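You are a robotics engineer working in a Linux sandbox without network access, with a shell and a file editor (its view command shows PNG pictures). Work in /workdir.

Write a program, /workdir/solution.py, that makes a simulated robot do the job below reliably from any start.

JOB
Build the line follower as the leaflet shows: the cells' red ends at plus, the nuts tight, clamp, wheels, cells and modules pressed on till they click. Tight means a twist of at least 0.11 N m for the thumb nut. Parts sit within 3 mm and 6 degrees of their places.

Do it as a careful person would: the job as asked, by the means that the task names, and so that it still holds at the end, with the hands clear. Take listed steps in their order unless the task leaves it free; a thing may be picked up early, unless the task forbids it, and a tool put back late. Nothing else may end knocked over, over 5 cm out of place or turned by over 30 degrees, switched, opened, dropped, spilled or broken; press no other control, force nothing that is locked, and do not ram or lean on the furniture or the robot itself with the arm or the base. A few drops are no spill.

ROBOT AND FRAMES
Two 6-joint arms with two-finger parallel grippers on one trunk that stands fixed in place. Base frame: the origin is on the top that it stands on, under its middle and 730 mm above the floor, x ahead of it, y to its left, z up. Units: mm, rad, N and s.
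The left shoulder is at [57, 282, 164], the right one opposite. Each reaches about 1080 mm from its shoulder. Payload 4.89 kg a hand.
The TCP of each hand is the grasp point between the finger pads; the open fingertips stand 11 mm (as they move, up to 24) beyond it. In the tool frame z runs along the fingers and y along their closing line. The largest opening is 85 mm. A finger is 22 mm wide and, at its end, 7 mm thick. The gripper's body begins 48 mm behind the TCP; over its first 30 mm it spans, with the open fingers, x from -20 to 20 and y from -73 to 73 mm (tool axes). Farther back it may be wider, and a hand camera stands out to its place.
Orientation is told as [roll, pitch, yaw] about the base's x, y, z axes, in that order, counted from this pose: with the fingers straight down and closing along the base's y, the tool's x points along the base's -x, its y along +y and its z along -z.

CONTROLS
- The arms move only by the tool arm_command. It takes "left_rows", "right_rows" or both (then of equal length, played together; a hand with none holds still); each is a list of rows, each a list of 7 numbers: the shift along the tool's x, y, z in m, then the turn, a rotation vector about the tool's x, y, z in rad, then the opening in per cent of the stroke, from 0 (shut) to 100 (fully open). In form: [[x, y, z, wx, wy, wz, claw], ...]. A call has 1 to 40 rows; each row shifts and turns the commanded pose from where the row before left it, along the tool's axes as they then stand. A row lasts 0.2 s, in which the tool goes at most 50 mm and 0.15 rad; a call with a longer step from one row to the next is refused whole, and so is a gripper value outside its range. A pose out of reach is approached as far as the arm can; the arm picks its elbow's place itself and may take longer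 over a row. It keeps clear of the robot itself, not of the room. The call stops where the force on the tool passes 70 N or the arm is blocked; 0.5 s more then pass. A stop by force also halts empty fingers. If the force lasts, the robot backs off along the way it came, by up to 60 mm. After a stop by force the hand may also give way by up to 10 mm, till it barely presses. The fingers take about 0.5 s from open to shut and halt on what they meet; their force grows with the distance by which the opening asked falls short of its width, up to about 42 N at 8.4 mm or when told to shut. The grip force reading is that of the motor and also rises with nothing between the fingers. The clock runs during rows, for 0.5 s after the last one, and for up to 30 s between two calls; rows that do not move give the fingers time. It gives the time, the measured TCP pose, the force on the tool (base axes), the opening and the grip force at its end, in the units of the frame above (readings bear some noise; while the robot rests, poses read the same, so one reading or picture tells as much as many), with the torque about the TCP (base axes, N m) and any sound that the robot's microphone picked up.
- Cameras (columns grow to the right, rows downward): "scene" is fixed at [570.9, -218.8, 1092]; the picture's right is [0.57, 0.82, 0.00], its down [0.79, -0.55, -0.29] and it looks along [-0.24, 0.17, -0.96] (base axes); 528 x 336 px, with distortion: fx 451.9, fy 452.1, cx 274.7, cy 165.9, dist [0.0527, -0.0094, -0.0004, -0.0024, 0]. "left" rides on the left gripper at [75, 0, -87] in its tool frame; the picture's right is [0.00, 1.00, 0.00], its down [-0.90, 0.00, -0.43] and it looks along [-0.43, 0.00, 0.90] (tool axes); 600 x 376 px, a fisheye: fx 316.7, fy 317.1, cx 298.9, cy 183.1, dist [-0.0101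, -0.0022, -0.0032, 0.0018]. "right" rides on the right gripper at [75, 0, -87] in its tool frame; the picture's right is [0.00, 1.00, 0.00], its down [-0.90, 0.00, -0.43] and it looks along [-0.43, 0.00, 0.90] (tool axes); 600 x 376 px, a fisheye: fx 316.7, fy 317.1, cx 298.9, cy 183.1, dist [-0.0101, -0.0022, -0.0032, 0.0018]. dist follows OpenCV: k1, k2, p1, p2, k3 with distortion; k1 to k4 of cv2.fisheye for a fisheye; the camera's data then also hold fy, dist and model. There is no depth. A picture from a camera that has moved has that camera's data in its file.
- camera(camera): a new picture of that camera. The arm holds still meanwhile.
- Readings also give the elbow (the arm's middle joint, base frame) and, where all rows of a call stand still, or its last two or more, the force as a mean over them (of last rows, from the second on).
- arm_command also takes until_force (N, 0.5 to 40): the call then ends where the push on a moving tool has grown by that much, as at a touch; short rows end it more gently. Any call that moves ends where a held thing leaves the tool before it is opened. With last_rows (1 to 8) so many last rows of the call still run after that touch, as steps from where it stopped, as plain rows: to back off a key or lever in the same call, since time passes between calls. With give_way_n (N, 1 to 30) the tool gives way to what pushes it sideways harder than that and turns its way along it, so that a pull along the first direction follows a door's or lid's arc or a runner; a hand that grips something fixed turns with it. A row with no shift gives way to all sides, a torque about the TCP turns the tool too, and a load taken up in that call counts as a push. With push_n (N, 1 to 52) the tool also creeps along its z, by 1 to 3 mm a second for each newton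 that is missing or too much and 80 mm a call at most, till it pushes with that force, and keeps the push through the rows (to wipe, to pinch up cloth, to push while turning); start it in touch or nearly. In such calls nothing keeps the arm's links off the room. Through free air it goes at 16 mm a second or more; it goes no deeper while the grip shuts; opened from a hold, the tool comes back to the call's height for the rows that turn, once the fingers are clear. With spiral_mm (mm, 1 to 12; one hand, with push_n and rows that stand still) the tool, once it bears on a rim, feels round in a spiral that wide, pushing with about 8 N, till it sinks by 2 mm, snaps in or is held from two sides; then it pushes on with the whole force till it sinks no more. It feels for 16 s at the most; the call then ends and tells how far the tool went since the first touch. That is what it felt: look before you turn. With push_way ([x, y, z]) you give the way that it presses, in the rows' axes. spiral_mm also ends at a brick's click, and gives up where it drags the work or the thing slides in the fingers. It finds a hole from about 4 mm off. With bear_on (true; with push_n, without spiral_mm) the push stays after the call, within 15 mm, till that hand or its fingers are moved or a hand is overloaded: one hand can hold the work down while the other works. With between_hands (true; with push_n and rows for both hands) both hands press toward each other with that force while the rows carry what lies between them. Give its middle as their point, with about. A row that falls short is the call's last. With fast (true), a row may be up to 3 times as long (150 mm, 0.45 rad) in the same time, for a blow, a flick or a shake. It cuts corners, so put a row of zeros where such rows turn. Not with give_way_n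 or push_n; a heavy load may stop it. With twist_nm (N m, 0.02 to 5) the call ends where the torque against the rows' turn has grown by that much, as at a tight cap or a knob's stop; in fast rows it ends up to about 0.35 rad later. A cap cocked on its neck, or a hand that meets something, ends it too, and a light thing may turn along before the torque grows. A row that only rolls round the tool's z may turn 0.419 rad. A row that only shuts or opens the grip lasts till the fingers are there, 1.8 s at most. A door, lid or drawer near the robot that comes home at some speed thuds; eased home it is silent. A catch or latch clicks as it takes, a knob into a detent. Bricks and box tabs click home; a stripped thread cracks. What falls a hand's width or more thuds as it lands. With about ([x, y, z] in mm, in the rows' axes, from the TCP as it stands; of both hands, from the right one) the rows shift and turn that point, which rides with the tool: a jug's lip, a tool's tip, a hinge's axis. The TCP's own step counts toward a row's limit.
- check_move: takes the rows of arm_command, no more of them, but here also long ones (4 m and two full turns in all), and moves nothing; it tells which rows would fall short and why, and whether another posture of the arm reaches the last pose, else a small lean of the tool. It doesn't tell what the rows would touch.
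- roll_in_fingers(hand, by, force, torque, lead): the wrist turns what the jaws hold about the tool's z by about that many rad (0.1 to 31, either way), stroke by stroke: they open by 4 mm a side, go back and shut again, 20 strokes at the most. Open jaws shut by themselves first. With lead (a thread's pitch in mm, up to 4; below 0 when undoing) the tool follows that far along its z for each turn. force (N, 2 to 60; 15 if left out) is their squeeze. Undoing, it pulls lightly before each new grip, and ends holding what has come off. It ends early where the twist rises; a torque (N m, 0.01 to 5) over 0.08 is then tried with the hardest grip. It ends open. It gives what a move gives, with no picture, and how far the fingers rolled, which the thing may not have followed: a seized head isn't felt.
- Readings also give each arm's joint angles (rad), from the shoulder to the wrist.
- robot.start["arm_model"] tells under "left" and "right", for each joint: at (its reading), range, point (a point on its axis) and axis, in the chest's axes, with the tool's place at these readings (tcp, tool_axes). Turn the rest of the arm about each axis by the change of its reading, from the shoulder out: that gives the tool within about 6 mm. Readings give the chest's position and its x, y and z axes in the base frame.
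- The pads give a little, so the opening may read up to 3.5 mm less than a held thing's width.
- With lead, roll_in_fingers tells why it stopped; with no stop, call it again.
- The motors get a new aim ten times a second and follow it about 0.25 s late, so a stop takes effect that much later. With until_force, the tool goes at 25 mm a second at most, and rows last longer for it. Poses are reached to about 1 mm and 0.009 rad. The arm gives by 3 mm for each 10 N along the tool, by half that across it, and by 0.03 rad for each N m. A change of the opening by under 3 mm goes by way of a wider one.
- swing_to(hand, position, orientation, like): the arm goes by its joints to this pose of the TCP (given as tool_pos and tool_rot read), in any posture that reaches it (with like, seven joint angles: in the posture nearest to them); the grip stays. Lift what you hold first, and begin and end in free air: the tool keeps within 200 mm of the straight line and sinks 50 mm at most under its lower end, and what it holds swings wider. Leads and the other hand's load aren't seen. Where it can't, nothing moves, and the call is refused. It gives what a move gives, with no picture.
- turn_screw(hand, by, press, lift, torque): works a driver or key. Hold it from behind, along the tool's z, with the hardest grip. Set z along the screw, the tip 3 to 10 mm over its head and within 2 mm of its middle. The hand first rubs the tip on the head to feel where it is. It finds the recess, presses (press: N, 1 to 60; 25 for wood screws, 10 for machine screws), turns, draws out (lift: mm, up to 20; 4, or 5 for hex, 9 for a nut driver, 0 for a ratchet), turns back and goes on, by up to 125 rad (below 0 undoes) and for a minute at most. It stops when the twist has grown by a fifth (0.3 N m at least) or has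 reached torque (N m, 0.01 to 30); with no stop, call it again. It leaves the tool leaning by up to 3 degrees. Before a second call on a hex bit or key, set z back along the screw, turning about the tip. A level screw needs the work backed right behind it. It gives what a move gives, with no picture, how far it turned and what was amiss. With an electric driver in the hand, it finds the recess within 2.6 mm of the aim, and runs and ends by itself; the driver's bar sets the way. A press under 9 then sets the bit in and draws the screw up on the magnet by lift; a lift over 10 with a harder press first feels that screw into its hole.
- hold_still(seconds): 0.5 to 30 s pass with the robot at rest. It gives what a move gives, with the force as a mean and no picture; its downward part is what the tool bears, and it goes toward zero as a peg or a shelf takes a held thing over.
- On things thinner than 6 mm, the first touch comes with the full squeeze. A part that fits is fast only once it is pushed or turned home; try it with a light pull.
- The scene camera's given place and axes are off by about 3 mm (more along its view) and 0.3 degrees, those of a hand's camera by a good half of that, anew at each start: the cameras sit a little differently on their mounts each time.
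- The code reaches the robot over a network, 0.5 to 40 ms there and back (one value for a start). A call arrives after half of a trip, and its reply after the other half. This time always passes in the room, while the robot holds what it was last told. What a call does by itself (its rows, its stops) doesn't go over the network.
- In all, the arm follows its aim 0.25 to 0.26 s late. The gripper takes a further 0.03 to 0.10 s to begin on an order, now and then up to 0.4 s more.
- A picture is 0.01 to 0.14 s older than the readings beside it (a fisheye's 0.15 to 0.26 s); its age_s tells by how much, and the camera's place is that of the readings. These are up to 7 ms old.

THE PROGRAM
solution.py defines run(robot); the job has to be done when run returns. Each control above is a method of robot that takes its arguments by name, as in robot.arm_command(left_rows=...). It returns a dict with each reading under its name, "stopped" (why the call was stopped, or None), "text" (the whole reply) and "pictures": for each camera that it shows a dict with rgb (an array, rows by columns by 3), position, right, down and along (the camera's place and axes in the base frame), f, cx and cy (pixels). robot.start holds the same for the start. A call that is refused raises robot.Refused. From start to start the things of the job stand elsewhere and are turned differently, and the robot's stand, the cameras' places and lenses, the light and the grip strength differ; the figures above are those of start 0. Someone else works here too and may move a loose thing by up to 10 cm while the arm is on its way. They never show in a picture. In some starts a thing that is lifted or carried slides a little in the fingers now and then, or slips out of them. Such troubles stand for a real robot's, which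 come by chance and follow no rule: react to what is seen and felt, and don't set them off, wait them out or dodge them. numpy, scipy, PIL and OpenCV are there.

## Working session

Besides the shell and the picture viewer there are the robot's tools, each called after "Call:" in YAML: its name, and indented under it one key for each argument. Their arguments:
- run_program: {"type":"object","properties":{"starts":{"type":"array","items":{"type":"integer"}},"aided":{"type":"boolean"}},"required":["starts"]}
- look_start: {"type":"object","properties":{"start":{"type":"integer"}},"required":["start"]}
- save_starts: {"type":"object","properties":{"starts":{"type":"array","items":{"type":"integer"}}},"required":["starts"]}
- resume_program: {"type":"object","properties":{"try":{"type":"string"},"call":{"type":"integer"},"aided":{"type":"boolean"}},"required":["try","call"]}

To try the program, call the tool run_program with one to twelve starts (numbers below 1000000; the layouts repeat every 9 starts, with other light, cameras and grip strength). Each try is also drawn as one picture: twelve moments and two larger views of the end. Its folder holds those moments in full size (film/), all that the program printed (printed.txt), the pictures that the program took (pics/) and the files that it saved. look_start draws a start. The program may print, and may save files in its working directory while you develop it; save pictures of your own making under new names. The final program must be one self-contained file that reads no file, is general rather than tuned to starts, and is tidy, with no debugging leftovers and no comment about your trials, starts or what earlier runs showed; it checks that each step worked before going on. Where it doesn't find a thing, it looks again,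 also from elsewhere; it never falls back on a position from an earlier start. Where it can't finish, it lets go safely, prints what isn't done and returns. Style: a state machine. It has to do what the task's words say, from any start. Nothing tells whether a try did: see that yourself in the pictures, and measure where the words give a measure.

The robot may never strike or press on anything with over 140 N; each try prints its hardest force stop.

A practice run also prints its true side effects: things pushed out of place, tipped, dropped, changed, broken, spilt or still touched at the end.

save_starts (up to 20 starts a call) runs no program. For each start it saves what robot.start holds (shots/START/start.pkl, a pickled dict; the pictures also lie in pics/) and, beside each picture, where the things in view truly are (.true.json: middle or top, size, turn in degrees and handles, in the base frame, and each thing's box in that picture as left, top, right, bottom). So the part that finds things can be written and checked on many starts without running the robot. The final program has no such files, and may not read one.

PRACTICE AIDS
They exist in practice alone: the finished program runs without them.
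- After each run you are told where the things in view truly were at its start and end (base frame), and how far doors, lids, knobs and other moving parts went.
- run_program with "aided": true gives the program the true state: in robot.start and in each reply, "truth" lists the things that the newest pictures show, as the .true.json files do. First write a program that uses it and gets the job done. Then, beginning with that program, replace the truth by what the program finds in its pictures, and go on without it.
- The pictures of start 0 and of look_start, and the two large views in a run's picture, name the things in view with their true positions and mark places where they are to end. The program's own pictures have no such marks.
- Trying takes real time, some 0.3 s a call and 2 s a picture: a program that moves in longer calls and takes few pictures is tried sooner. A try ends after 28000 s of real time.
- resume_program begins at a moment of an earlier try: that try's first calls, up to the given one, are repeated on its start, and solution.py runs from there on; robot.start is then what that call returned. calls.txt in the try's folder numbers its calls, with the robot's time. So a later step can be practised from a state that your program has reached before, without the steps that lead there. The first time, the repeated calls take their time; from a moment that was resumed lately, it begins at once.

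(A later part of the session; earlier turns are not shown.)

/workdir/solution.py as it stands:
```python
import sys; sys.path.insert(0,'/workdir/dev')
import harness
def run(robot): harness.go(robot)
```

```bash
cd /workdir && ls dev src && cat dev/cfg.py && python dev/lg.py 41 91 | head -120
```

```text
dev:
__pycache__
ba.py
build.py
cam.py
cfg.py
chassis.json
d0.npy
d2.npy
e1.py
e10.py
e11.py
e12.py
e2.py
e3.py
e4.py
e5.py
e6.py
e7.py
e8.py
e9.py
ed.py
ends.py
final.py
fit0.py
fit_chassis.py
fit_parts.py
harness.py
layout.py
lg.py
lib.py
m.py
m2.npy
mont.py
nuttest.py
nuttest2.py
off.py
ortho.py
paints.pkl
pfit.py
phys.py
poses7.pkl
rd.py
solution_v1.py
solution_v2.py
stub.py
t1.py
t10.py
t11.py
t12.py
t13.py
t14.py
t15.py
t16.py
t17.py
t18.py
t19.py
t2.py
t20.py
t21.py
t22.py
t23.py
t24.py
t3.py
t30.py
t31.py
t32.py
t33.py
t34.py
t35.py
t36.py
t37.py
t4.py
t40.py
t41.py
t42.py
t43.py
t44.py
t45.py
t46.py
t47.py
t48.py
t49.py
t5.py
t50.py
t51.py
t52.py
t53.py
t54.py
t55.py
t56.py
t57.py
t58.py
t59.py
t6.py
t60.py
t61.py
t62.py
t63.py
t64.py
t65.py
t66.py
t67.py
t68.py
t69.py
t7.py
t70.py
t8.py
t9.py
tz.py
xlib.py

src:
a_geometry.py
b_camera.py
c_arm.py
d_kit.py
e_vision.py
f_search.py
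g_plan.py
h_job.py
DROP=0.15; OVER=0.0; FIRST=[0]; MOST_SETBACKS=8; BY_KIND={'wheel':0.3,'cell':0.4,'pillar':0.1,'thumb nut':0.1,'top deck':0.4}; SLIDE=0.45
== 41_start91
  first motor: touches 1 hovers 2;  DROP motor 6 12 [-32.0 21.1 94.8];!! carry: the motor slipped out; found motor(145.4 -232.9 21.4 | 0 0 -1); SLIDE motor 5.7 1.0 18.8;in hand [0.2 0.0 2.3 0.0 -1.4 0.0]; true slide [0.6 -0.7 1.4] tilt 90 91
  first wheel: touches 1 hovers 1;  SLIDE wheel 9.1 1.0 54.4;in hand [-0.1 0.0 7.7 0.0 -1.2 0.0]; true slide [-0.3 -0.5 7.9] tilt 87 90
  second wheel: touches 1 hovers 2;  DROP wheel 5 10 [90.1 57.8 43.2];!! carry: the wheel slipped out; found wheel(335.1 -186.2 37.2 | 0 3 -180); SLIDE wheel 3.4 0.5 55.6;in hand [-0.8 0.0 4.7 0.0 0.0 0.0]; true slide [-0.4 -0.6 3.9] tilt 88 90
  line sensor: touches 1 hovers 2;  SLIDE line sensor 4.3 4.8 24.1;in hand [-0.9 0.0 3.5 0.0 -4.0 0.0]; true slide [-0.5 -0.2 3.5] tilt 1 4
  cell 1: touches 1 hovers 1;  SLIDE cell 3.0 1.4 18.2;in hand [1.1 0.0 2.6 0.0 -0.7 0.0]; true slide [0.5 0.2 3.2] tilt 0 1
  cell 2: touches 1 hovers 3;  DROP cell 19 30 [66.0 -40.6 100.8];!! carry: the cell slipped out; found cell(303.4 -274.6 19.1 | -0 0 53); SLIDE cell 7.6 -3.2 0.1; call 282 arm_command ['stopped in row 3 (right hand): the held thing left the tool; the c;!! grasp: the cell slipped out; found cell(303.5 -274.5 18.7 | -0 -0 53); true slide [0.8 0.5 -0.0] tilt 21 1
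  pillar 2: touches 1 hovers 1;  SLIDE pillar 8.4 -0.0 13.6; true slide [-2.4 0.2 7.6] tilt 1 1
  pillar 3: touches 1 hovers 1;  SLIDE pillar 6.6 0.0 13.6;in hand [-2.8 0.0 6.7 0.0 0.0 0.0]; true slide [-2.2 -0.5 4.8] tilt 0 0
  pillar 4: touches 0 hovers 1;  SLIDE pillar 9.6 -0.0 12.4; true slide [-8.4 0.0 6.6] tilt 1 0;!! insert: the pillar met something short of its place; true slide [-7.7 -0.5 6.3] tilt 1 1;!! insert: the pillar met something short of its place; true slide [-7.5 0.0 5.9] tilt 1 1;!! insert: the pillar met something short of its place; true slide [-7.3 -0.7 6.5] tilt 1 1;!! insert: the pillar met something short of its place; true slide [-7.7 -0.5 6.7] tilt 1 1;!! insert: the pillar met something short of its place; true slide [-7.8 -0.9 5.9] tilt 1 1;!! insert: the pillar met something short of its place; true slide [-7.4 -0.3 6.4] tilt 1 1;!! insert: the pillar met something short of its place; true slide [-7.4 -0.8 5.6] tilt 1 1;!! insert: the pillar met something short of its place; true slide [-7.5 -0.3 6.4] tilt 1 0;!! insert: the pillar met something short of its place; true slide [-7.7 -0.5 6.1] tilt 1 0;!! insert: the pillar met something short of its place; true slide [-7.9 -0.1 5.5] tilt 1 0;!! insert: the pillar met something short of its place;!! Not done: pillar 4, top deck, thumb nut 1, thumb nut 2, thumb nut 3, thumb nut 4, sonar
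  last: give_up pillar 4 t=758 real=839 call=449 pic=100
```

```bash
cd /workdir && cp dev/solution_v2.py solution.py && wc -l src/*.py && cat src/h_job.py
```

```text
  175 src/a_geometry.py
   60 src/b_camera.py
  171 src/c_arm.py
  210 src/d_kit.py
  266 src/e_vision.py
  272 src/f_search.py
  249 src/g_plan.py
  489 src/h_job.py
 1892 total


# ------------------------------------------------------------------------------------------------
# The job: each state does one thing, checks it, and returns the next state.
# ------------------------------------------------------------------------------------------------

SEATED = (3, 3, 0.005, 0.002, 0.002, 2)
NUT_TWIST, NUT_LEAD, NUT_STROKE, NUT_TRAVEL = 0.22, 0.7, 5.4, 4.1
STRADDLE = 59.0
MOST_SETBACKS, MOST_PLANS, MOST_MISSES, MOST_MENDS = 8, 25, 4, 4


def note(*a):
    pass


class Build:
    def __init__(self, robot):
        self.robot, self.arm = robot, Arm(robot, "right")
        self.mounting = inverse(self.arm.pose) @ View(robot.start["pictures"]["right"]).pose
        self.bench = self.planner = self.plan = self.held = self.imprint = self.goal = self.last_seen = None
        self.calibrated, self.excused = False, None
        self.setbacks = self.plans = self.misses = self.mends = 0

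    def run(self):
        state = self.make_room
        while state:
            try:
                state = state()
            except (Trouble, self.robot.Refused, ValueError, IndexError) as trouble:
                print(f"{state.__name__}: {trouble}")
                self.setbacks += 1
                state = self.recover if self.setbacks <= MOST_SETBACKS + 2 * bool(self.held) else self.give_up

    # Moving and looking

    def travel(self, goal, opening=None):
        """Goes low over everything to the goal; the fingers change their opening once they are clear."""
        arm = self.arm
        way = self.planner.route(goal, max(arm.width, opening or 0), self.held)
        if opening and abs(opening - arm.opening) > 1 and way[0][2, 3] > arm.aim[2, 3] + 3:
            arm.move(way.pop(0))
        arrived = arm.move(*way, opening=opening, rest=3)
        self.check_grip()
        if not arrived:
            raise Trouble("the arm did not get there")

    def feel_way(self, goal, complaint):
        """Goes slowly to the goal, and stops at a touch."""
        arm = self.arm
        if not any(arm.move(goal, step=5, until_force=6) for _ in range(2)) and np.linalg.norm(gap(arm.pose, goal)[:3]) > 3:
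            self.check_grip()
            raise Trouble(complaint)

    def check_grip(self):
        if self.held and self.arm.width < 0.5 * self.plan.grip.width:
            self.held, self.last_seen = None, self.arm.pose[:3, 3]
            raise Trouble(f"the {self.plan.thing.kind.name} slipped out")

    def look(self):
        data = self.arm.call("camera", camera="right")["pictures"]["right"]
        return Sight(data, self.arm.pose, self.arm.width, self.mounting, self.bench.things())

    def look_at(self, target, distance, wish=None):
        wish = upright(yaw_and_lean(self.arm.pose[:3, :3])[0]) if wish is None else wish
        self.travel(self.planner.viewpoint(target, distance, wish), STROKE)
        return self.look()

    def look_round(self, target, yaw, views):
        """Pictures of the target from several headings, pitches and distances."""
        return [self.look_at(target, distance, upright(yaw + np.radians(heading)) @ spin(Y * np.radians(pitch)))
                for heading, pitch, distance in views]

    def look_out(self, bearing):
        """A picture from high up, for when the kit is not known yet."""
        arm = self.arm
        raised = moved(arm.aim, Z * max(300 - arm.aim[2, 3], 0))
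        goal = pose(arm.chain.point[0] * [1, 1, 0] + spin(Z * bearing) @ (440, 0, 380), upright(bearing))
        arm.move(raised, *arm.sweep(raised, arm.joints, goal), rest=3)
        return View(arm.call("camera", camera="right")["pictures"]["right"])

    def take_stock(self, sight, fallen=False):
        """Forgets the loose parts that are not where they were, and adds those that are new in the picture."""
        bench = self.bench
        for thing in list(bench.loose):
            if sight.sees(sight.project(thing.place), 12):
                before = thing.pose
                if thing.stray:
                    refine([thing], [sight], bench.things(thing), (1, 1, 0.1, 0.2, 0.2, 2), searches=(2.5, 1.5))
                else:
                    refine_at_rest(thing, sight, bench.things(thing), bench.ground, (6, 3, 1.5))
                rating = rate(thing, sight, bench.things(thing))
                if not rating.good or rating.seen < 0.8:
                    thing.pose = before
                if rating.absent and rating.seen > 0.7:
                    note("forgot", thing, rating)
                    bench.loose.remove(thing)
        kinds = [kind for kind in KINDS if bench.wanted(kind)]
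        for thing in Search(sight, bench.things(), bench.ground).parts(kinds, fallen):
            bench.loose = [known for known in bench.loose if np.linalg.norm((known.place - thing.place)[:2]) > 12] + [thing]
            note("found", thing)

    def measure_chassis(self, sight, others):
        """Follows the chassis within the play of its stand; tells whether it is still there."""
        bench = self.bench
        others = [bench.tray, *bench.loose, *others]
        before = bench.chassis.pose  # dev
        refine(bench.assembly, [sight], others, SEATED, searches=(5, 2.5, 1.5))
        rating = rate(bench.chassis, sight, others + bench.assembly[1:])
        note("chassis", gap(before, bench.chassis.pose), rating)
        return rating.seen < 0.45 or rating.edges > 0.17

    def measure_held(self, sight):
        """Follows the part between the fingers; tells whether it has slid by more than a little."""
        held = self.held
        poses = held.pose, self.imprint.compare(sight, may_tilt=held.kind not in (PILLAR, NUT))
        note("in hand", gap(*poses))
        if np.linalg.norm(gap(*poses) * [1, 1, 1, 30, 30, 30]) <= 2:
            held.pose = poses[1]
            return False
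        unmoved, slid = (rate(Thing(held.kind, sight.tool @ T), sight, self.bench.things()) for T in poses)
        note("  slid", unmoved, slid)
        if slid.gain < 0.95 * unmoved.gain:
            return False
        held.pose = poses[1]
        self.imprint = Imprint(sight, held, self.plan.grip.point)
        return True

    # The states

    def make_room(self):
        """Folds the left wrist up, so that the right hand has the whole tray."""
        left = Arm(self.robot, "left")
        start = left.joints
        folded = np.minimum(start + [0, 0, 0, 0.45, 1.3, 0], left.chain.range[:, 1] - 0.08)
        to_tool = left.aim @ inverse(left.chain.forward(start)[0])
        left.move(*[to_tool @ left.chain.forward(q)[0] for q in np.linspace(start, folded, 11)[1:]])
        return self.find_kit

    def find_kit(self):
        """Finds the chassis from afar, and then from above which way round it lies."""
        views = [self.look_out((-0.6, 0.7, 0, 1.3)[self.setbacks % 4])] if self.setbacks else []
        views.append(View(self.arm.call("camera", camera="scene")["pictures"]["scene"]))
        for guess in itertools.chain(*map(red_plates, views)):
            self.bench = Bench(guess @ turn(Z, 180 * (apply(inverse(guess), self.arm.aim[:3, 3])[1] > 0)))
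            self.planner = Planner(self.arm, self.bench, self.mounting, self.setbacks)
            sight = self.look_at(guess[:3, 3], 290)
            rated = []
            for place, heading in itertools.product([guess] + red_plates(sight)[:1], (0, 180)):
                chassis = Thing(CHASSIS, place @ turn(Z, heading))
                refine([chassis], [sight], [], (20, 20, 5, 0.002, 0.002, 10), searches=(12, 8, 5, 3, 1.5))
                rated.append((rate(chassis, sight, [Thing(TRAY, chassis.pose)]), chassis))
            rating, chassis = max(rated, key=lambda pair: pair[0].gain * pair[0].edges)
            if rating.good:
                self.bench.tray.pose = self.bench.chassis.pose = chassis.pose
                return self.calibrate
        raise Trouble("the kit was not found")

    def calibrate(self):
        """Measures the chassis from all sides, and with it how the camera sits on the hand."""
        bench = self.bench
        sights = self.look_round(bench.chassis.place, yaw_and_lean(self.arm.pose[:3, :3])[0], (
            (-90, 22, 170), (-90, -15, 230), (0, -20, 170), (0, 22, 230), (90, 22, 170), (90, -15, 230)))
        self.mounting = refine([bench.chassis], sights, [bench.tray], (10, 10, 10, 0.002, 0.002, 5),
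                               searches=(6, 4, 2.5, 1.5), mounting=self.mounting)
        bench.tray.pose = bench.chassis.pose
        if np.median([rate(bench.chassis, sight, [bench.tray]).edges for sight in sights]) < 0.5:
            raise Trouble("the chassis could not be measured")
        self.calibrated, self.setbacks, self.last_seen = True, 0, bench.chassis.place
        return self.survey

    def survey(self):
        """Looks along the tray until all parts are found; after a setback, for fallen ones too."""
        bench = self.bench
        along = bench.tray.pose[:3, 0] * np.sign(bench.tray.pose[:3, 0] @ (bench.tray.place - self.arm.chain.point[0]))
        wish = upright(np.arctan2(along[1], along[0]) + 0.5 * (self.setbacks % 3 - 1) * (self.setbacks > 0))
        sights = []
        for distance in np.linspace(370, -270, 7) - 25 * (self.setbacks % 3):
            sights.append(self.look_at(bench.tray.place + along * distance + Z * FLOOR, 220, wish))
            self.take_stock(sights[-1], self.setbacks > 0)
            if not bench.missing():
                break
        bench.nests = bench.nests or [Thing(thing.kind, thing.pose) for thing in bench.loose]
        missing = bench.missing()
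        if missing and (self.setbacks < 2 or self.next_seat().kind in missing):
            leads = Hunt(missing[0], sights, bench.things(), bench.ground).seeds(bench.tray.pose, 470, 200)
            self.last_seen = (leads[0], leads[0], bench.chassis.place, *leads[1:])[self.setbacks % 5]
            raise Trouble(f"not every {missing[0].name} was found")
        self.excused = missing
        return self.choose

    def search(self):
        """Looks from four sides for a part that got lost, or that may lie any way."""
        bench, place = self.bench, self.last_seen
        bearing = place - self.arm.chain.point[0]
        sights = self.look_round(place * [1, 1, 0] + 50 * Z, np.arctan2(bearing[1], bearing[0]) + 0.2 * (self.setbacks % 4 - 1),
                                 ((0, 22, 230), (-100, -8, 230), (0, -12, 230), (100, -8, 230)))
        hunt = Hunt(bench.missing()[0], sights, bench.things(), bench.ground)
        thing = hunt.find(place, bench.chassis.pose @ self.next_seat().pose)
        note("found", thing)
        if thing:
            if abs(lowest(thing.kind, thing.pose) - bench.ground) < 2.5:
                thing.pose = grounded(thing.kind, thing.pose, bench.ground)
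            self.last_seen = thing.place
            bench.loose.append(thing)
        return self.choose

    def next_seat(self):
        return next((seat for seat in SEATS if seat not in self.bench.fitted), None)

    def choose(self):
        """Plans the leaflet's next step; a part that has fallen is taken before its fellows."""
        bench, seat = self.bench, self.next_seat()
        self.plans += 1
        if self.setbacks > MOST_SETBACKS or self.plans > MOST_PLANS:
            return self.give_up
        if bench.missing() and (bench.missing() != self.excused or seat.kind in self.excused):
            return self.survey
        if self.arm.pops and self.mends < MOST_MENDS and self.over_clamp() is not None:
            return self.mend
        if seat is None:
            return self.finish
        things = [thing for thing in bench.loose if thing.kind is seat.kind]
        surplus = len(things) > bench.wanted(seat.kind)
        astray = [thing for thing in things if thing.stray or bench.astray(thing) and not surplus][-1:]
        self.planner = Planner(self.arm, bench, self.mounting, self.setbacks, astray)
        self.plan = self.planner.to_seat(astray or things, seat) or self.planner.aside(astray or things, seat)
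        if not self.plan:
            raise Trouble(f"there is no way to take the {seat.name}")
        self.plan.thing.pose, self.misses = self.plan.origin, 0
        self.goal = inverse(self.bench.chassis.pose) @ self.plan.goal
        return self.approach

    def approach(self):
        """Looks at the part from just above it, and from the side if glare hides it."""
        bench, plan, thing = self.bench, self.plan, self.plan.thing
        hover, count, self.last_seen = backed(thing.pose @ plan.hold, HOVER), len(bench.loose), thing.place
        for aside in (0, 45, -45):
            self.travel(self.planner.above(hover @ shift(y=aside)), STROKE)
            sight = self.look()
            self.take_stock(sight, self.setbacks > 0)
            if thing not in bench.loose or np.linalg.norm(thing.place - plan.origin[:3, 3]) > 6:
                return self.choose
            rating = rate(thing, sight, bench.things(thing))
            note("hover", thing, rating)
            if rating.good or thing.stray:
                return self.grasp if len(bench.loose) == count else self.choose
        bench.loose.remove(thing)
        raise Trouble(f"the {thing.kind.name} could not be made out")

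    def grasp(self):
        arm, plan, thing = self.arm, self.plan, self.plan.thing
        pick = thing.pose @ plan.hold
        arm.move(backed(pick, HOVER), backed(pick, 30), opening=plan.opening, rest=2)
        self.feel_way(pick, f"the fingers met something at the {thing.kind.name}")
        arm.settle(pick, 0.8, 2)
        arm.move(opening=0, rest=2)
        note("shut", arm.width, gap(pick, arm.pose))
        if not -3.5 < arm.width - plan.grip.width < 2.5:
            arm.move(opening=plan.opening)
            raise Trouble(f"the {thing.kind.name} is not between the fingers")
        nominal = inverse(plan.hold)
        self.held = Thing(thing.kind, nudged(nominal, gap(nominal, inverse(arm.pose) @ thing.pose) * [1, 0, 1, 0, 1, 0]))
        self.imprint = Imprint(self.look(), self.held, plan.grip.point)
        self.bench.loose.remove(thing)
        if plan.fallen_in:
            return self.insert
        arm.move(moved(arm.aim, 14 * Z), step=10)
        self.check_grip()
        return self.carry

    def way_in(self):
        """The tool's pose with the part at its goal, the way there, and how far ahead of it the part engages."""
        chassis, seat = self.bench.chassis.pose, self.plan.seat
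        way, engage = (chassis[:3, :3] @ seat.way, seat.engage) if seat else (-Z, 2)
        return chassis @ self.goal @ inverse(self.held.pose), way, engage

    def carry(self):
        """Brings the part near its place, with room for it to have slid, and measures it and the chassis in one picture."""
        arm, held, plan = self.arm, self.held, self.plan
        home, way, engage = self.way_in()
        short = moved(home, (SAG + 8) * Z - way * engage - way * [22, 22, 0])
        if np.linalg.norm(np.cross(gap(arm.aim, short)[:3], way)) > 8:
            self.travel(short)
        else:
            arm.move(short, step=10, rest=3)
        sight = self.look()
        self.check_grip()
        slid = self.measure_held(sight)
        if not self.measure_chassis(sight, [Thing(held.kind, arm.pose @ held.pose)]):
            print("carry: the chassis has left its stand")
            return self.give_up
        if slid:
            part = Thing(held.kind, self.bench.chassis.pose @ self.goal)
            if not self.planner.placing(part, plan.grip, inverse(held.pose), way)[0]:
                if plan.seat:
                    raise Trouble(f"the {held.kind.name} has slid too far in the fingers")
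                askew = pose(part.place, (home @ held.pose)[:3, :3])
                self.goal = inverse(self.bench.chassis.pose) @ grounded(held.kind, askew, lowest(held.kind, part.pose))
        return self.insert

    def insert(self):
        """Feels the part into its place and presses it home."""
        arm, plan, seat = self.arm, self.plan, self.plan.seat
        home, way, engage = self.way_in()
        push, probes = (seat.push, seat.probes) if seat else (0, ())
        clicks, insist = arm.clicks, self.misses > 0 and not probes
        if probes:
            home = moved(home, probes[self.misses])

        def left():
            return gap(arm.pose, home)[:3] @ way

        def is_home(slack=2):
            return arm.clicks > clicks or left() < slack and not push

        def press(force, **options):
            for _ in range(4):
                before = left()
                rows = 3 + int(max(before - 3, 0) / 2)
                arm.move(rest=rows, push_n=force, push_way=(arm.pose[:3, :3].T @ way).tolist(), **options)
                note("  press", force, *options, left(), gap(home, arm.pose), arm.force, arm.clicks - clicks)
                bears = not push and left() < 1 and -arm.force @ way > 2
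                if arm.clicks > clicks or options or bears or before - left() < 1 or left() < -5:
                    break

        if not plan.fallen_in:
            ready = moved(home, -way * (engage + 3.5))
            self.feel_way(ready, f"the {self.held.kind.name} met something short of its place")
            arm.settle(ready)
        arm.move(moved(arm.aim, way * (left() + 0.5)), step=2, until_force=5)
        note("  touch", left(), gap(home, arm.pose), arm.force, arm.clicks - clicks)
        if arm.clicks == clicks:
            self.check_grip()
        press(10 if push else 5)
        if seat and not is_home(seat.slack) and left() > engage - 2.5 and insist:
            press(max(push, 8), spiral_mm=3)
        if seat and not is_home() and (left() < engage - 4 or insist):
            press(push or 12)
        if arm.clicks == clicks:
            self.check_grip()
        if is_home(seat.slack if seat else 20) or plan.fallen_in and left() < 2.5:
            return self.tighten if seat and seat.kind is NUT else self.release
        arm.move(moved(arm.aim, -way * max(engage + 6 - left(), 3)), step=5, rest=2)
        self.misses, plan.fallen_in = self.misses + 1, False
        if self.misses == (len(probes) or MOST_MISSES):
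            raise Trouble(f"the {self.held.kind.name} does not go into its place")
        return self.carry

    def centre_on_nut(self, height):
        """Sets the open hand upright over the stud."""
        arm, stud = self.arm, (self.bench.chassis.pose @ self.goal)[:3, 3]
        centred = pose(np.r_[stud[:2], height], upright(yaw_and_lean(arm.pose[:3, :3])[0]))
        arm.settle(centred, 0.6)

    def tighten(self):
        """Spins the nut most of the way down in long strokes, then rolls it in the fingers till it stands the twist."""
        arm, grip, rolled = self.arm, NUT.grips[0], 0
        seated = (self.bench.chassis.pose @ self.goal)[2, 3]
        height = np.clip((arm.pose @ self.held.pose)[2, 3], seated, seated + NUT_TRAVEL)
        height += grip.point[2] - grip.depth - grip.spare + fingertip(grip.width)
        self.held, self.last_seen = None, arm.pose[:3, 3]
        for _ in range(6):
            arm.move(opening=grip.width + 8)
            self.centre_on_nut(height)
            arm.roll(-NUT_STROKE / 2 - arm.joints[5])
            self.centre_on_nut(height)
            arm.move(opening=grip.width - 3)
            if arm.width < grip.width - 2:
                raise Trouble("the nut is not on its stud")
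            height -= NUT_LEAD * NUT_STROKE / (2 * np.pi)
            if not arm.roll(NUT_STROKE, twist_nm=NUT_TWIST / 2):
                note("  stroke", arm.width, arm.force, arm.reading("torque") * 100, arm.reply["stopped"])
                break
        arm.move(opening=grip.width + 8)
        arm.roll(-arm.joints[5])
        while rolled < 50 and "hold nothing" not in (arm.reply["stopped"] or ""):
            self.centre_on_nut(height)
            reply = arm.call("roll_in_fingers", hand="right", by=31, force=15, torque=NUT_TWIST, lead=NUT_LEAD)
            arm.aim, arm.opening, rolled = arm.pose, arm.width, rolled + max(reply["fingers rolled"], 3)
            note("  rolled", rolled, reply["stopped"])
            height = arm.pose[2, 3]
            if "torque asked for" in (reply["stopped"] or ""):
                return self.release
        raise Trouble("the nut did not come tight")

    def release(self):
        arm, self.held, self.last_seen = self.arm, None, self.arm.pose[:3, 3]
        arm.move(opening=max(self.plan.release, arm.opening))
        arm.move(backed(arm.aim, 30), step=15, rest=2)
        return self.inspect

    def inspect(self):
        """Looks whether the part stays where it was put."""
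        bench, plan, seat = self.bench, self.plan, self.plan.seat
        thing = Thing(plan.thing.kind, bench.chassis.pose @ self.goal)
        bench.loose.append(thing)
        self.travel(self.planner.above(backed(self.arm.aim, 30)), STROKE)
        if not seat:
            bench.loose.remove(thing)
            return self.search
        sight = self.look()
        self.measure_chassis(sight, [])
        bench.loose.remove(thing)
        thing.pose = bench.chassis.pose @ seat.pose
        refine([thing], [sight], bench.things(), (3, 3, 0.3, 1, 1, 5))
        rating, off = rate(thing, sight, bench.things()), gap(bench.chassis.pose @ seat.pose, thing.pose)
        note("inspect", off, rating)
        doubtful = rating.absent or rating.edges < 0.42 and not seat.push
        if not plan.fallen_in and (doubtful or np.linalg.norm(off[:3]) > 3 or np.linalg.norm(off[3:]) > 0.1):
            raise Trouble(f"the {seat.name} is not in its place")
        bench.fitted[seat], self.setbacks, self.plans = Thing(seat.kind, bench.chassis.pose @ seat.pose), 0, 0
        return self.choose

    def over_clamp(self):
        """The pose with a fingertip on each end of the fitted clamp, either side of the deck; None if they cannot get there."""
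        tools = [thing.pose @ pose(Z * (CLAMP.shape.half[0, 2] + fingertip(STRADDLE)), upright(k * np.pi / 2))
                 for thing in self.bench.assembly if thing.kind is CLAMP for k in BOTH]
        return next((tool for tool in tools if self.arm.can_work(tool, backed(tool, HOVER))
                     and all(self.planner.free(backed(tool, d), STRADDLE, self.bench.things()) for d in (2, 12, 30))), None)

    def mend(self):
        """After a pop, presses the clamp home again: a knock on a wheel or a shaft levers it out of its catch."""
        arm, self.mends, self.last_seen = self.arm, self.mends + 1, self.bench.chassis.place
        print("mend: a catch has let go with a pop")
        tool = inverse(self.bench.chassis.pose) @ self.over_clamp()
        self.travel(self.planner.above(backed(self.bench.chassis.pose @ tool, 30)), STRADDLE)
        self.measure_chassis(self.look(), [])
        tool, clicks = self.bench.chassis.pose @ tool, arm.clicks
        arm.settle(backed(tool, 30), 0.8, 2)
        self.feel_way(backed(tool, 3), "the fingers met something over the clamp")
        for _ in range(3):
            if arm.clicks == clicks:
                arm.move(rest=4, push_n=20)
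        note("  mend", gap(tool, arm.pose), arm.force, arm.clicks - clicks)
        arm.pops -= arm.clicks > clicks
        arm.move(backed(tool, 30), step=15, rest=2)
        return self.choose

    def put_back(self):
        """Sets the part down where it came from or, failing that, on a vacant place."""
        bench, plan = self.bench, self.plan
        at_origin = plan.seat and not plan.thing.stray
        goal = plan.origin if at_origin else bench.vacant(self.held.kind, plan.origin[:3, :3], self.planner.random)
        plan.seat, plan.release, plan.fallen_in, self.misses = None, plan.opening, False, 0
        self.goal = inverse(bench.chassis.pose) @ goal
        return self.carry

    def recover(self):
        """Gets the hand free and clear, so that the step can be planned anew."""
        arm, bench = self.arm, self.bench
        if not self.calibrated:
            return self.find_kit
        if self.held:
            return self.put_back
        if arm.width < STROKE - 5:
            arm.move(opening=max(arm.width, 10) + 4)
            arm.move(backed(arm.aim, 30), moved(backed(arm.aim, 30), 30 * Z), step=15, rest=2)
        self.planner = Planner(arm, bench, self.mounting, self.setbacks)
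        sight = self.look_at(self.last_seen, 220)
        bench.loose = [thing for thing in bench.loose if not thing.stray]
        if not bench.missing():
            self.take_stock(sight, True)
        return self.search if bench.missing() else self.choose

    def give_up(self):
        """Sets down what the hand holds, and draws back."""
        arm = self.arm
        with contextlib.suppress(self.robot.Refused):
            if self.held:
                arm.move(moved(arm.aim, -Z * (arm.aim[2, 3] - 20)), step=5, until_force=4)
            arm.move(opening=min(arm.width + 8, STROKE))
            arm.move(moved(arm.aim, Z * max(200 - arm.aim[2, 3], 0)), step=20)
        return self.report

    def finish(self):
        """Draws the hand clear."""
        self.arm.move(moved(self.arm.aim, 100 * Z))
        return self.report

    def report(self):
        undone = [seat.name for seat in SEATS if not self.bench or seat not in self.bench.fitted]
        undone += ["a part that has popped out of its catch"] * (self.arm.pops > 0)
        print("Not done: " + ", ".join(undone) if undone else "The line follower is built.")
        return None


def run(robot):
    Build(robot).run()
```

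```bash
cd /workdir && cat src/c_arm.py src/d_kit.py
```

```text
# ------------------------------------------------------------------------------------------------
# The arm
# ------------------------------------------------------------------------------------------------

DOWN = np.diag([-1.0, 1.0, -1.0])
STROKE = 85.0
JOINTS = [0, 1, 3, 4, 5, 6]


class Trouble(Exception):
    """A step did not work out."""


def upright(yaw, lean=np.zeros(3)):
    """The tool's axes: fingers down, turned by yaw, then leant by a level rotation vector."""
    return spin(lean) @ spin(Z * yaw) @ DOWN


def yaw_and_lean(R):
    lean = unit(np.cross(-Z, R[:, 2])) * np.radians(angle_between(-Z, R[:, 2]))
    level = spin(-lean) @ R @ DOWN
    return np.arctan2(level[1, 0], level[0, 0]), lean


def wrap(angle):
    return (angle + np.pi) % (2 * np.pi) - np.pi


class Chain:
    """The kinematics of one arm."""

    def __init__(self, start, side):
        model, chest = start["arm_model"][side], pose(start["chest position"], np.array(start["chest axes"]).T)
        self.at, self.range = np.array(model["at"])[JOINTS], np.array(model["range"])[JOINTS]
        self.point = apply(chest, model["point"])[JOINTS]
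        self.axis = unit(np.array(model["axis"])[JOINTS] @ chest[:3, :3].T)
        self.tool = chest @ pose(model["tcp"], Rotation.from_matrix(np.array(model["tool_axes"]).T).as_matrix())

    def forward(self, q):
        """The tool's pose, and a point and the axis of each joint."""
        T, points, axes = np.eye(4), [], []
        for point, axis, angle in zip(self.point, self.axis, q - self.at):
            points.append(apply(T, point)), axes.append(T[:3, :3] @ axis)
            R = spin(axis * angle)
            T = T @ pose(point - R @ point, R)
        return T @ self.tool, np.array(points), np.array(axes)

    def solve(self, target, q):
        """The joint angles near q that give this pose, or None."""
        weight = np.repeat([1 / 300, 1], 3)
        for _ in range(40):
            T, points, axes = self.forward(q)
            error = gap(T, target) * weight
            if np.linalg.norm(error) < 1e-3:
                q = np.r_[q[:5], wrap(q[5])]
                return q if ((q > self.range[:, 0] + 0.06) & (q < self.range[:, 1] - 0.06)).all() else None
            J = np.c_[np.cross(axes, T[:3, 3] - points), axes].T * weight[:, None]
            step = np.linalg.solve(J.T @ J + 1e-4 * np.eye(6), J.T @ error)
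            q = q + step / max(1, np.abs(step).max() / 0.5)
        return None


class Arm:
    def __init__(self, robot, side):
        self.robot, self.side, self.reply = robot, side, dict(robot.start)
        self.chain = Chain(robot.start, side)
        self.aim, self.opening, self.clicks, self.pops = self.pose, min(self.width, STROKE), 0, 0

    def call(self, control, **arguments):
        self.reply.update({"stopped": None, **getattr(self.robot, control)(**arguments)})
        sounds = " ".join(re.findall("^heard.*", self.reply["text"], re.MULTILINE))
        self.clicks += "snap" in sounds or "click" in sounds
        self.pops += "pop" in sounds
        return self.reply

    def reading(self, name):
        return np.array(self.reply[f"{self.side}_{name}"], float)

    @property
    def pose(self):
        return pose(self.reading("tool_pos"), Rotation.from_euler("xyz", self.reading("tool_rot")).as_matrix() @ DOWN)

    @property
    def joints(self):
        return self.reading("joint angles")[JOINTS]

    @property
    def width(self):
        return float(self.reading("gripper_width"))

    @property
    def force(self):
        return self.reading("force")

    def row(self, A, B):
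        step = inverse(A) @ B
        claw = float(np.clip(100 * self.opening / STROKE, 0, 100))
        return [*(step[:3, 3] / 1000).tolist(), *spin_vector(step[:3, :3]).tolist(), claw]

    def line(self, A, B, step=45.0):
        """Poses from A to B, a row apart."""
        whole = gap(A, B)
        n = int(np.ceil(max(np.linalg.norm(whole[:3]) / step, np.linalg.norm(whole[3:]) / 0.14, 1)))
        return [nudged(A, whole * (i + 1) / n) for i in range(n)]

    def move(self, *way, opening=None, step=45.0, rest=1, **options):
        """Goes through these poses and rests for some rows; tells whether the call ran to its end."""
        self.opening = self.opening if opening is None else opening
        poses = [self.aim]
        for target in way:
            poses += self.line(poses[-1], target, step)
        poses += [poses[-1]] * rest
        rows = [self.row(A, B) for A, B in zip(poses, poses[1:])]
        for i in range(0, len(rows), 40):
            if self.call("arm_command", **{f"{self.side}_rows": rows[i:i + 40]}, **options)["stopped"]:
                break
        miss = gap(self.pose, poses[-1])
        arrived = not self.reply["stopped"] and np.linalg.norm(miss[:3]) < 7 and np.linalg.norm(miss[3:]) < 0.06
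        at_ease = rest > 1 and np.linalg.norm(self.force) < 3
        self.aim = self.pose if at_ease or not arrived or "push_n" in options else poses[-1]
        return arrived

    def roll(self, angle, **options):
        """Turns the tool about its own axis; tells whether the call ran to its end."""
        n = int(abs(angle) / 0.41) + 1
        rows = [self.row(np.eye(4), pose(R=spin(Z * angle / n)))] * n + [self.row(np.eye(4), np.eye(4))]
        self.call("arm_command", **{f"{self.side}_rows": rows}, **options)
        self.aim = self.pose
        return not self.reply["stopped"]

    def settle(self, target, tolerance=0.3, tries=4):
        """Corrects the aim until the measured pose is the target."""
        for _ in range(tries):
            miss = gap(self.pose, target)
            if np.linalg.norm(miss[:3] * [1, 1, 0.5]) < tolerance and np.linalg.norm(miss[3:]) < tolerance / 60:
                break
            self.move(nudged(self.aim, miss * 0.8), rest=2)

    def posture(self, T):
        """The joint angles for this pose with the elbow up, or None."""
        ends = (self.chain.tool, T)
        wrists = [P[:3, 3] - 242 * P[:3, 2] - self.chain.point[0] for P in ends]
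        swing = wrap(np.diff([np.arctan2(wrist[1], wrist[0]) for wrist in wrists])[0])
        yaw = np.diff([yaw_and_lean(P[:3, :3])[0] for P in ends])[0]
        q = self.chain.solve(T, self.chain.at + [swing, 0, 0, 0, 0, wrap(swing - yaw)])
        return q if q is not None and 0.35 < q[2] < 2.75 and 0.5 < q[4] < 2.6 and abs(q[5]) < 2.9 else None

    def sweep(self, A, qa, B):
        """Poses from A to B that turn the hand the way round which its last joint allows."""
        qb = self.posture(B)
        if qb is None:
            raise Trouble("a pose is out of reach")
        (yaw_a, lean_a), (yaw_b, lean_b) = yaw_and_lean(A[:3, :3]), yaw_and_lean(B[:3, :3])
        by_joints = (qb[0] - qa[0]) - (qb[5] - qa[5])
        swing = by_joints + wrap(yaw_b - yaw_a - by_joints)
        n = int(max(abs(swing) / 0.55, np.linalg.norm(lean_b - lean_a) / 0.55, 0)) + 1
        return [pose(A[:3, 3] + s * (B - A)[:3, 3], upright(yaw_a + s * swing, lean_a + s * (lean_b - lean_a)))
                for s in (np.arange(n) + 1) / n]

    def reaches(self, *way):
        poses = [self.aim, *way]
        rows = [self.row(A, B) for A, B in zip(poses, poses[1:])]
        return "every row is in reach" in self.robot.check_move(**{f"{self.side}_rows": rows})["text"]

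    def can_go(self, first, *more):
        return self.reaches(*self.sweep(self.aim, self.joints, first), *more)

    def can_work(self, *way):
        return all(self.posture(T) is not None for T in way)


# ------------------------------------------------------------------------------------------------
# The kit. The chassis' frame lies in the middle of its plate's top, y to the rear, x to the side
# of the plus contacts. Each part's frame lies in its middle.
# ------------------------------------------------------------------------------------------------

# Each paint: its colour beside the tray's blue, its darkest shade, and its glare.
PAINTS = [((85, 150, 195), 0.3, 12), ((19, 26, 33), 0.4, 115), ((162, 186, 194), 0.5, 50), ((127, 153, 173), 0.35, 120),
          ((175, 168, 5), 0.12, 130), ((25, 112, 60), 0.55, 150), ((48, 167, 86), 0.3, 60), ((29, 70, 150), 0.42, 140),
          ((154, 35, 32), 0.42, 100), ((22, 156, 163), 0.42, 125), ((109, 133, 153), 0.27, 45), ((118, 122, 80), 0.35, 40),
          ((52, 92, 124), 0.5, 170)]
TRAY_BLUE, BLACK, WHITE, STEEL, YELLOW, GREEN, LIME, BLUE, RED, TEAL, GREY, BRASS, MIRROR, UNKNOWN = range(14)
BOTH = (-1, 1)
PLATE_HEIGHT, FLOOR = 28.6, -19.6
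STUDS = [(-34, 82.3), (34, 82.3), (-34, -65.7), (34, -65.7)]
CRADLES = (-13.8, -44.8)


@dataclass
class Grip:
    """Where the pads may hold a part, how far beyond that point the fingertips must reach, and how much more helps."""
    point: tuple
    axis: np.ndarray
    width: float
    depth: float
    spare: float = 0.0
    cost: float = 0.0


@dataclass(eq=False)
class Kind:
    """A kind of part. It looks the same when turned about round_axis or by a half turn about a flip axis.

    It is packed on one of its first few sides. A shiny part has another look when it lies."""
    name: str
    shape: Shape
    grips: tuple = ()
    round_axis: np.ndarray = None
    flips: tuple = ()
    sides: int = 1
    lying: Shape = None


@dataclass(eq=False)
class Thing:
    """A stray has fallen, and may lie askew or on top of something."""
    kind: Kind
    pose: np.ndarray
    stray: bool = False

    @property
    def place(self):
        return self.pose[:3, 3]

    @property
    def look(self):
        return self.kind.lying if self.kind.lying and abs(self.pose[2, 2]) < 0.7 else self.kind.shape


@dataclass(eq=False)
class Seat:
    """A part's place on the chassis and the way into it.

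    The part engages so many mm ahead of its place. It is home at the click of a push, or else within its slack.
    A part that misses is tried at its probes in turn; without probes, it is felt in along a spiral."""
    name: str
    kind: Kind
    pose: np.ndarray
    engage: float
    push: float = 0.0
    way: tuple = (0, 0, -1)
    slack: float = 2.0
    probes: tuple = ()


TRAY = Kind("tray", Shape(
    [box((3.5, -1, FLOOR - 4.5), (750, 316, 9), TRAY_BLUE)]
    + [box((k * x, y, FLOOR / 2 - 0.75), (w, d, -FLOOR - 1.5), GREY)
       for k in BOTH for x, y, w, d in ((49.6, -17.2, 5.7, 58.6), (30, 96.6, 19.6, 5.7), (37.8, -96.3, 13, 5.7))]))

CHASSIS = Kind("chassis", Shape(
    [box((0, 0, -2), (91, 184.1, 4), RED), box((0, -84.45, 3.65), (25.8, 4.6, 7.3), BLACK)]
    + [rod(2, (x, y, 23), 4.8, 46, UNKNOWN) for x, y in STUDS]
    + [solid for k in BOTH for solid in (
        rod(2, (k * 10, 38.3, 10.7), 10.5, 21.4, RED), rod(2, (k * 10, 38.3, 26), 5.6, 8.6, RED),
        *[box((k * 31.5 + j * 11.3, 38.8, 2.8), (3.3, 67.6, 5.6), RED) for j in BOTH],
        *[box((k * 31.5, 38.8 + j * 32.2, 2.8), (19.3, 3.3, 5.6), RED) for j in BOTH])]
    + [solid for y in CRADLES for solid in (
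        box((0, y, 0.75), (67, 7.5, 1.5), BLACK),
        box((-35.4, y, 8.4), (4.3, 15.8, 16.8), BLACK), box((35.4, y, 8.4), (4.3, 15.8, 16.8), WHITE),
        *[box((k * 24, y + j * 11.1, 6), (5.7, 2.8, 12), BLACK) for k in BOTH for j in BOTH])]))

MOTOR = Kind("motor", Shape(
    bevelled((0, 11.5, 0), (18.7, 37, 22), 1.5, YELLOW)
    + bevelled((0, -28.6, 0), (18.7, 3.2, 22), 1.2, BLACK)
    + [rod(1, (0, -17, 0), 18.2, 20, STEEL), rod(0, (-12.1, 19, 0), 8, 5.4, YELLOW), rod(0, (-19.2, 19, 0), 5.4, 9, WHITE)]),
    (Grip((0, -19, 0), X, 18.8, 0, 3), Grip((0, 0, 0), Y, 61, 0, 3, 25), Grip((0, 0, 0), Z, 22, 0, 3, 10)), sides=2)

CLAMP = Kind("clamp", Shape(
    [box((0, 0, 0), (80, 18, 10), LIME)] + [rod(2, (k * 10, 0, 0), 6.1, 10.1, UNKNOWN) for k in BOTH]),
    (Grip((0, 0, 0), Y, 18, -1, 3), Grip((0, 0, 0), Z, 10, 0, 3, 10), Grip((0, 0, 0), X, 80, -3, 0, 30)), flips=(Z,))

WHEEL = Kind("wheel", Shape(
    [rod(0, (0, 0, 0), 54.4, 17.5, BLACK, 43), rod(0, (0, 0, 0), 55.8, 6, BLACK, 44), rod(0, (2, 0, 0), 45, 13, YELLOW),
     rod(0, (8.75, 0, 0), 43.1, 0.4, STEEL), rod(0, (8.75, 0, 0), 6, 0.6, BLACK)]),
    (Grip((-3, 0, 0), Y, 55.6, 3.5, 1), Grip((0, 0, 0), Y, 55.6, 3.5, 0, 5)), round_axis=X)

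SENSOR = Kind("line sensor", Shape(
    [box((0, 0, 5.7), (56, 24, 1.6), GREEN), box((0, 5, -0.8), (56, 14, 11.4), BLACK),
     box((0, -7, -0.8), (56, 10, 11.4), GREEN)]
    + [rod(2, (x, -7.5, 6.5), 3.6, 0.2, WHITE) for x in (-22, -11, 0, 11, 22)]),
    (Grip((0, 0, 0), Y, 24, 0, 3), Grip((0, 0, 0), X, 56, 0, 3, 20), Grip((0, 0, 0), Z, 13, 0, 3, 10)))

CELL = Kind("cell", Shape(
    [rod(0, (-4.7, 0, 0), 17.9, 53, TEAL), rod(0, (26.5, 0, 0), 17.9, 9.4, RED), rod(0, (0, 0, 0), 8.4, 65, STEEL)]),
    (Grip((0, 0, 0), Y, 18.4, 2.5, 1),), round_axis=X)

TUBES = [Shape([rod(2, (0, 0, 0), 13.6, 35.8, side), rod(2, (0, 0, 0), 13.4, 36, ends), rod(2, (0, 0, 0), 5.2, 36.2, BLACK)])
         for side, ends in ((MIRROR, STEEL), (STEEL, MIRROR))]
PILLAR = Kind("pillar", TUBES[0],
              (Grip((0, 0, 9), Y, 13.6, 2, 3), Grip((0, 0, 0), Z, 36, 0, 3, 20), Grip((0, 0, 14), Y, 13.6, 0, 0, 35)),
              round_axis=Z, flips=(X,), lying=TUBES[1])

DECK = Kind("top deck", Shape(
    [box((0, 0, -5.5), (52, 148, 4), WHITE), box((0, 0, 2), (13.7, 35.8, 11), BLACK),
     box((0, 60, -0.25), (13.5, 7.5, 6.5), BLACK), box((0, -69, -0.25), (21.5, 5.8, 6.5), BLACK)]
    + [box((0, k * 74, -5.5), (90, 20, 4), WHITE) for k in BOTH]
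    + [rod(2, (k * 34, j * 74, -5.5), 5.9, 4.1, UNKNOWN) for k in BOTH for j in BOTH]),
    (Grip((0, 0, 2), Y, 36, -1, 3), Grip((0, 0, 2), X, 13.7, -1, 3, 2), Grip((0, 0, -5.5), X, 52, -0.5, 0, 30)))

NUT = Kind("thumb nut", Shape(
    [rod(2, (0, 0, 1.5), 22.3, 9.5, BLACK), rod(2, (0, 0, 0), 16, 13.6, BLACK), rod(2, (0, 0, -6.8), 8.4, 0.4, BRASS, 4.2)]),
    (Grip((0, 0, 1.5), Y, 22.4, -1, 2), Grip((0, 0, 0), Z, 13.6, 0, 3, 20)), round_axis=Z)

SONAR = Kind("sonar", Shape(
    [box((0, 0, -10.4), (39.7, 15.4, 10.2), BLACK), box((0, 4, 6), (43.2, 2.7, 22.6), BLUE)]
    + [rod(1, (k * 12.5, -1.5, 6.7), *size) for k in BOTH for size in ((15.8, 11, STEEL), (12, 11.2, BLACK))]),
    (Grip((0, -1, 3), Y, 13.5, 2, 3), Grip((0, 0, -3), X, 43.6, 0, 3, 30), Grip((0, 2, 0.9), Z, 32.8, 0, 3, 40)))

DRIVER = Kind("motor driver", Shape(
    [box((0, 0, -5.3), (27.6, 19.7, 9.4), BLACK), box((0, 0, 0.2), (27.6, 19.7, 1.6), RED),
     box((0, 0, 5.25), (15.9, 12.5, 8.5), BLACK)]),
    (Grip((0, 0, -4.5), Y, 19.8, -1, 3), Grip((0, 0, -4.5), X, 27.6, -1, 3, 10), Grip((0, 0, -0.25), Z, 19.5, 0, 3, 20)),
    flips=(Z,))

CONTROLLER = Kind("controller", Shape(
    [box((0, 0, -4.3), (39.8, 57.6, 13.4), BLACK), box((0, 0, 3.2), (39.8, 57.6, 1.6), BLUE),
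     box((0, 23.5, 7.5), (10.8, 9, 7), STEEL), box((0, -6.6, 4.7), (12.2, 12.2, 1.4), BLACK)]
    + [box((k * 17, -4.2, 6.15), (2.8, 39.5, 4.3), BLACK) for k in BOTH]),
    (Grip((0, 0, -3.5), X, 40.2, 0, 3), Grip((0, 0, -3.5), Y, 58, 0, 3, 20), Grip((0, -4, -1.35), Z, 19.3, -4, 6, 20)))

UP_AND_DOWN = tuple(Z * step for step in (0, 0.8, -0.8, 1.6))
ALL_ROUND = (0 * X, 0 * X, *(spin(Z * np.radians(heading)) @ X * 1.5 for heading in (0, 120, 240, 60, 180, 300)))

# The leaflet's steps, in their order.
SEATS = [
    Seat("first motor", MOTOR, shift(-31.5, 38.8, 10.6), 5.6),
    Seat("second motor", MOTOR, shift(31.5, 38.8, 10.6) @ turn(Y, 180), 5.6),
    Seat("clamp", CLAMP, shift(0, 38.3, 27), 8.5, 20),
    Seat("first wheel", WHEEL, shift(-55.3, 57.8, 10.8), 9.5, 12, (1, 0, 0), probes=UP_AND_DOWN),
    Seat("second wheel", WHEEL, shift(55.3, 57.8, 10.7) @ turn(Z, 180), 9.5, 12, (-1, 0, 0), probes=UP_AND_DOWN),
    Seat("line sensor", SENSOR, shift(0, -89.7, 6.5), 7.3, 20),
    *[Seat(f"cell {i + 1}", CELL, shift(0, y, 10.6), 15, 20) for i, y in enumerate(CRADLES)],
    *[Seat(f"pillar {i + 1}", PILLAR, shift(x, y, 18), 46, slack=25) for i, (x, y) in enumerate(STUDS)],
    Seat("top deck", DECK, shift(0, 8.3, 43.5), 10),
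    *[Seat(f"thumb nut {i + 1}", NUT, shift(*STUDS[k], 47), 7, slack=5.3, probes=ALL_ROUND)
      for i, k in enumerate((0, 3, 1, 2))],
    Seat("sonar", SONAR, shift(0, -60.7, 55.5), 6.5, 20),
    Seat("motor driver", DRIVER, shift(0, 68.3, 50), 6.5, 20),
    Seat("controller", CONTROLLER, shift(0, 8.3, 51), 11, 20),
]
KINDS = list(dict.fromkeys(seat.kind for seat in SEATS))


# ------------------------------------------------------------------------------------------------
# The hand, in the tool's frame
# ------------------------------------------------------------------------------------------------

def fingertip(width):
    """How far the fingertips stand beyond the TCP at this opening."""
    return np.sqrt(57.5 ** 2 - (width / 2 - 5.7) ** 2) - 33.3


def bar(a, b, thick, wide, spacing):
    """Points on the skin of a bar from a to b in the y-z plane."""
    a, b = np.r_[0, a], np.r_[0, b]
    axes = [X * wide / 2, unit(np.cross(X, b - a)) * thick / 2, (b - a) / 2]
    steps = [np.linspace(-1, 1, int(2 * np.linalg.norm(v) / spacing) + 2) for v in axes]
    grid = np.stack(np.meshgrid(*steps), -1).reshape(-1, 3)
    return (a + b) / 2 + grid[np.abs(grid).max(1) == 1] @ np.array(axes)


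@functools.lru_cache(maxsize=None)
def hand_pieces(width):
    """The hand's pieces as points, each with the room that it needs; the fingers' pieces come first."""
    h, t = width / 2, fingertip(width)
    crank = (55 + 7 * width / STROKE, -64 - 23 * width / STROKE)
    finger = [((h + 3.5, t), (h + 3.5, t - 37.5), 7, 22, 3.5, 1.2), ((h + 10, t - 8), (h + 10, t - 44), 6, 16, 4, 0.3),
              ((h + 7.5, t - 39), (13, -77), 13, 39, 6, 3), ((h + 4, t - 43), (h + 31, t - 52), 14, 24, 6, 3),
              ((h + 25.5, t - 46), crank, 14, 24, 6, 3)]
    pieces = [(bar(*piece[:5]) * [1, k, 1], piece[5]) for piece in finger for k in BOTH]
    return pieces + [(bar((0, -50), (0, -78), 90, 40, 10), 4), (bar((0, -78), (0, -105), 135, 76, 14), 7),
                     (bar((0, -105), (0, -290), 90, 90, 25), 12), (bar((0, -75), (0, -120), 55, 55, 14) + 70 * X, 7)]


@functools.lru_cache(maxsize=None)
def hand_points(width):
    pieces = hand_pieces(width)
    return np.concatenate([p for p, _ in pieces]), np.concatenate([np.full(len(p), room) for p, room in pieces])
```

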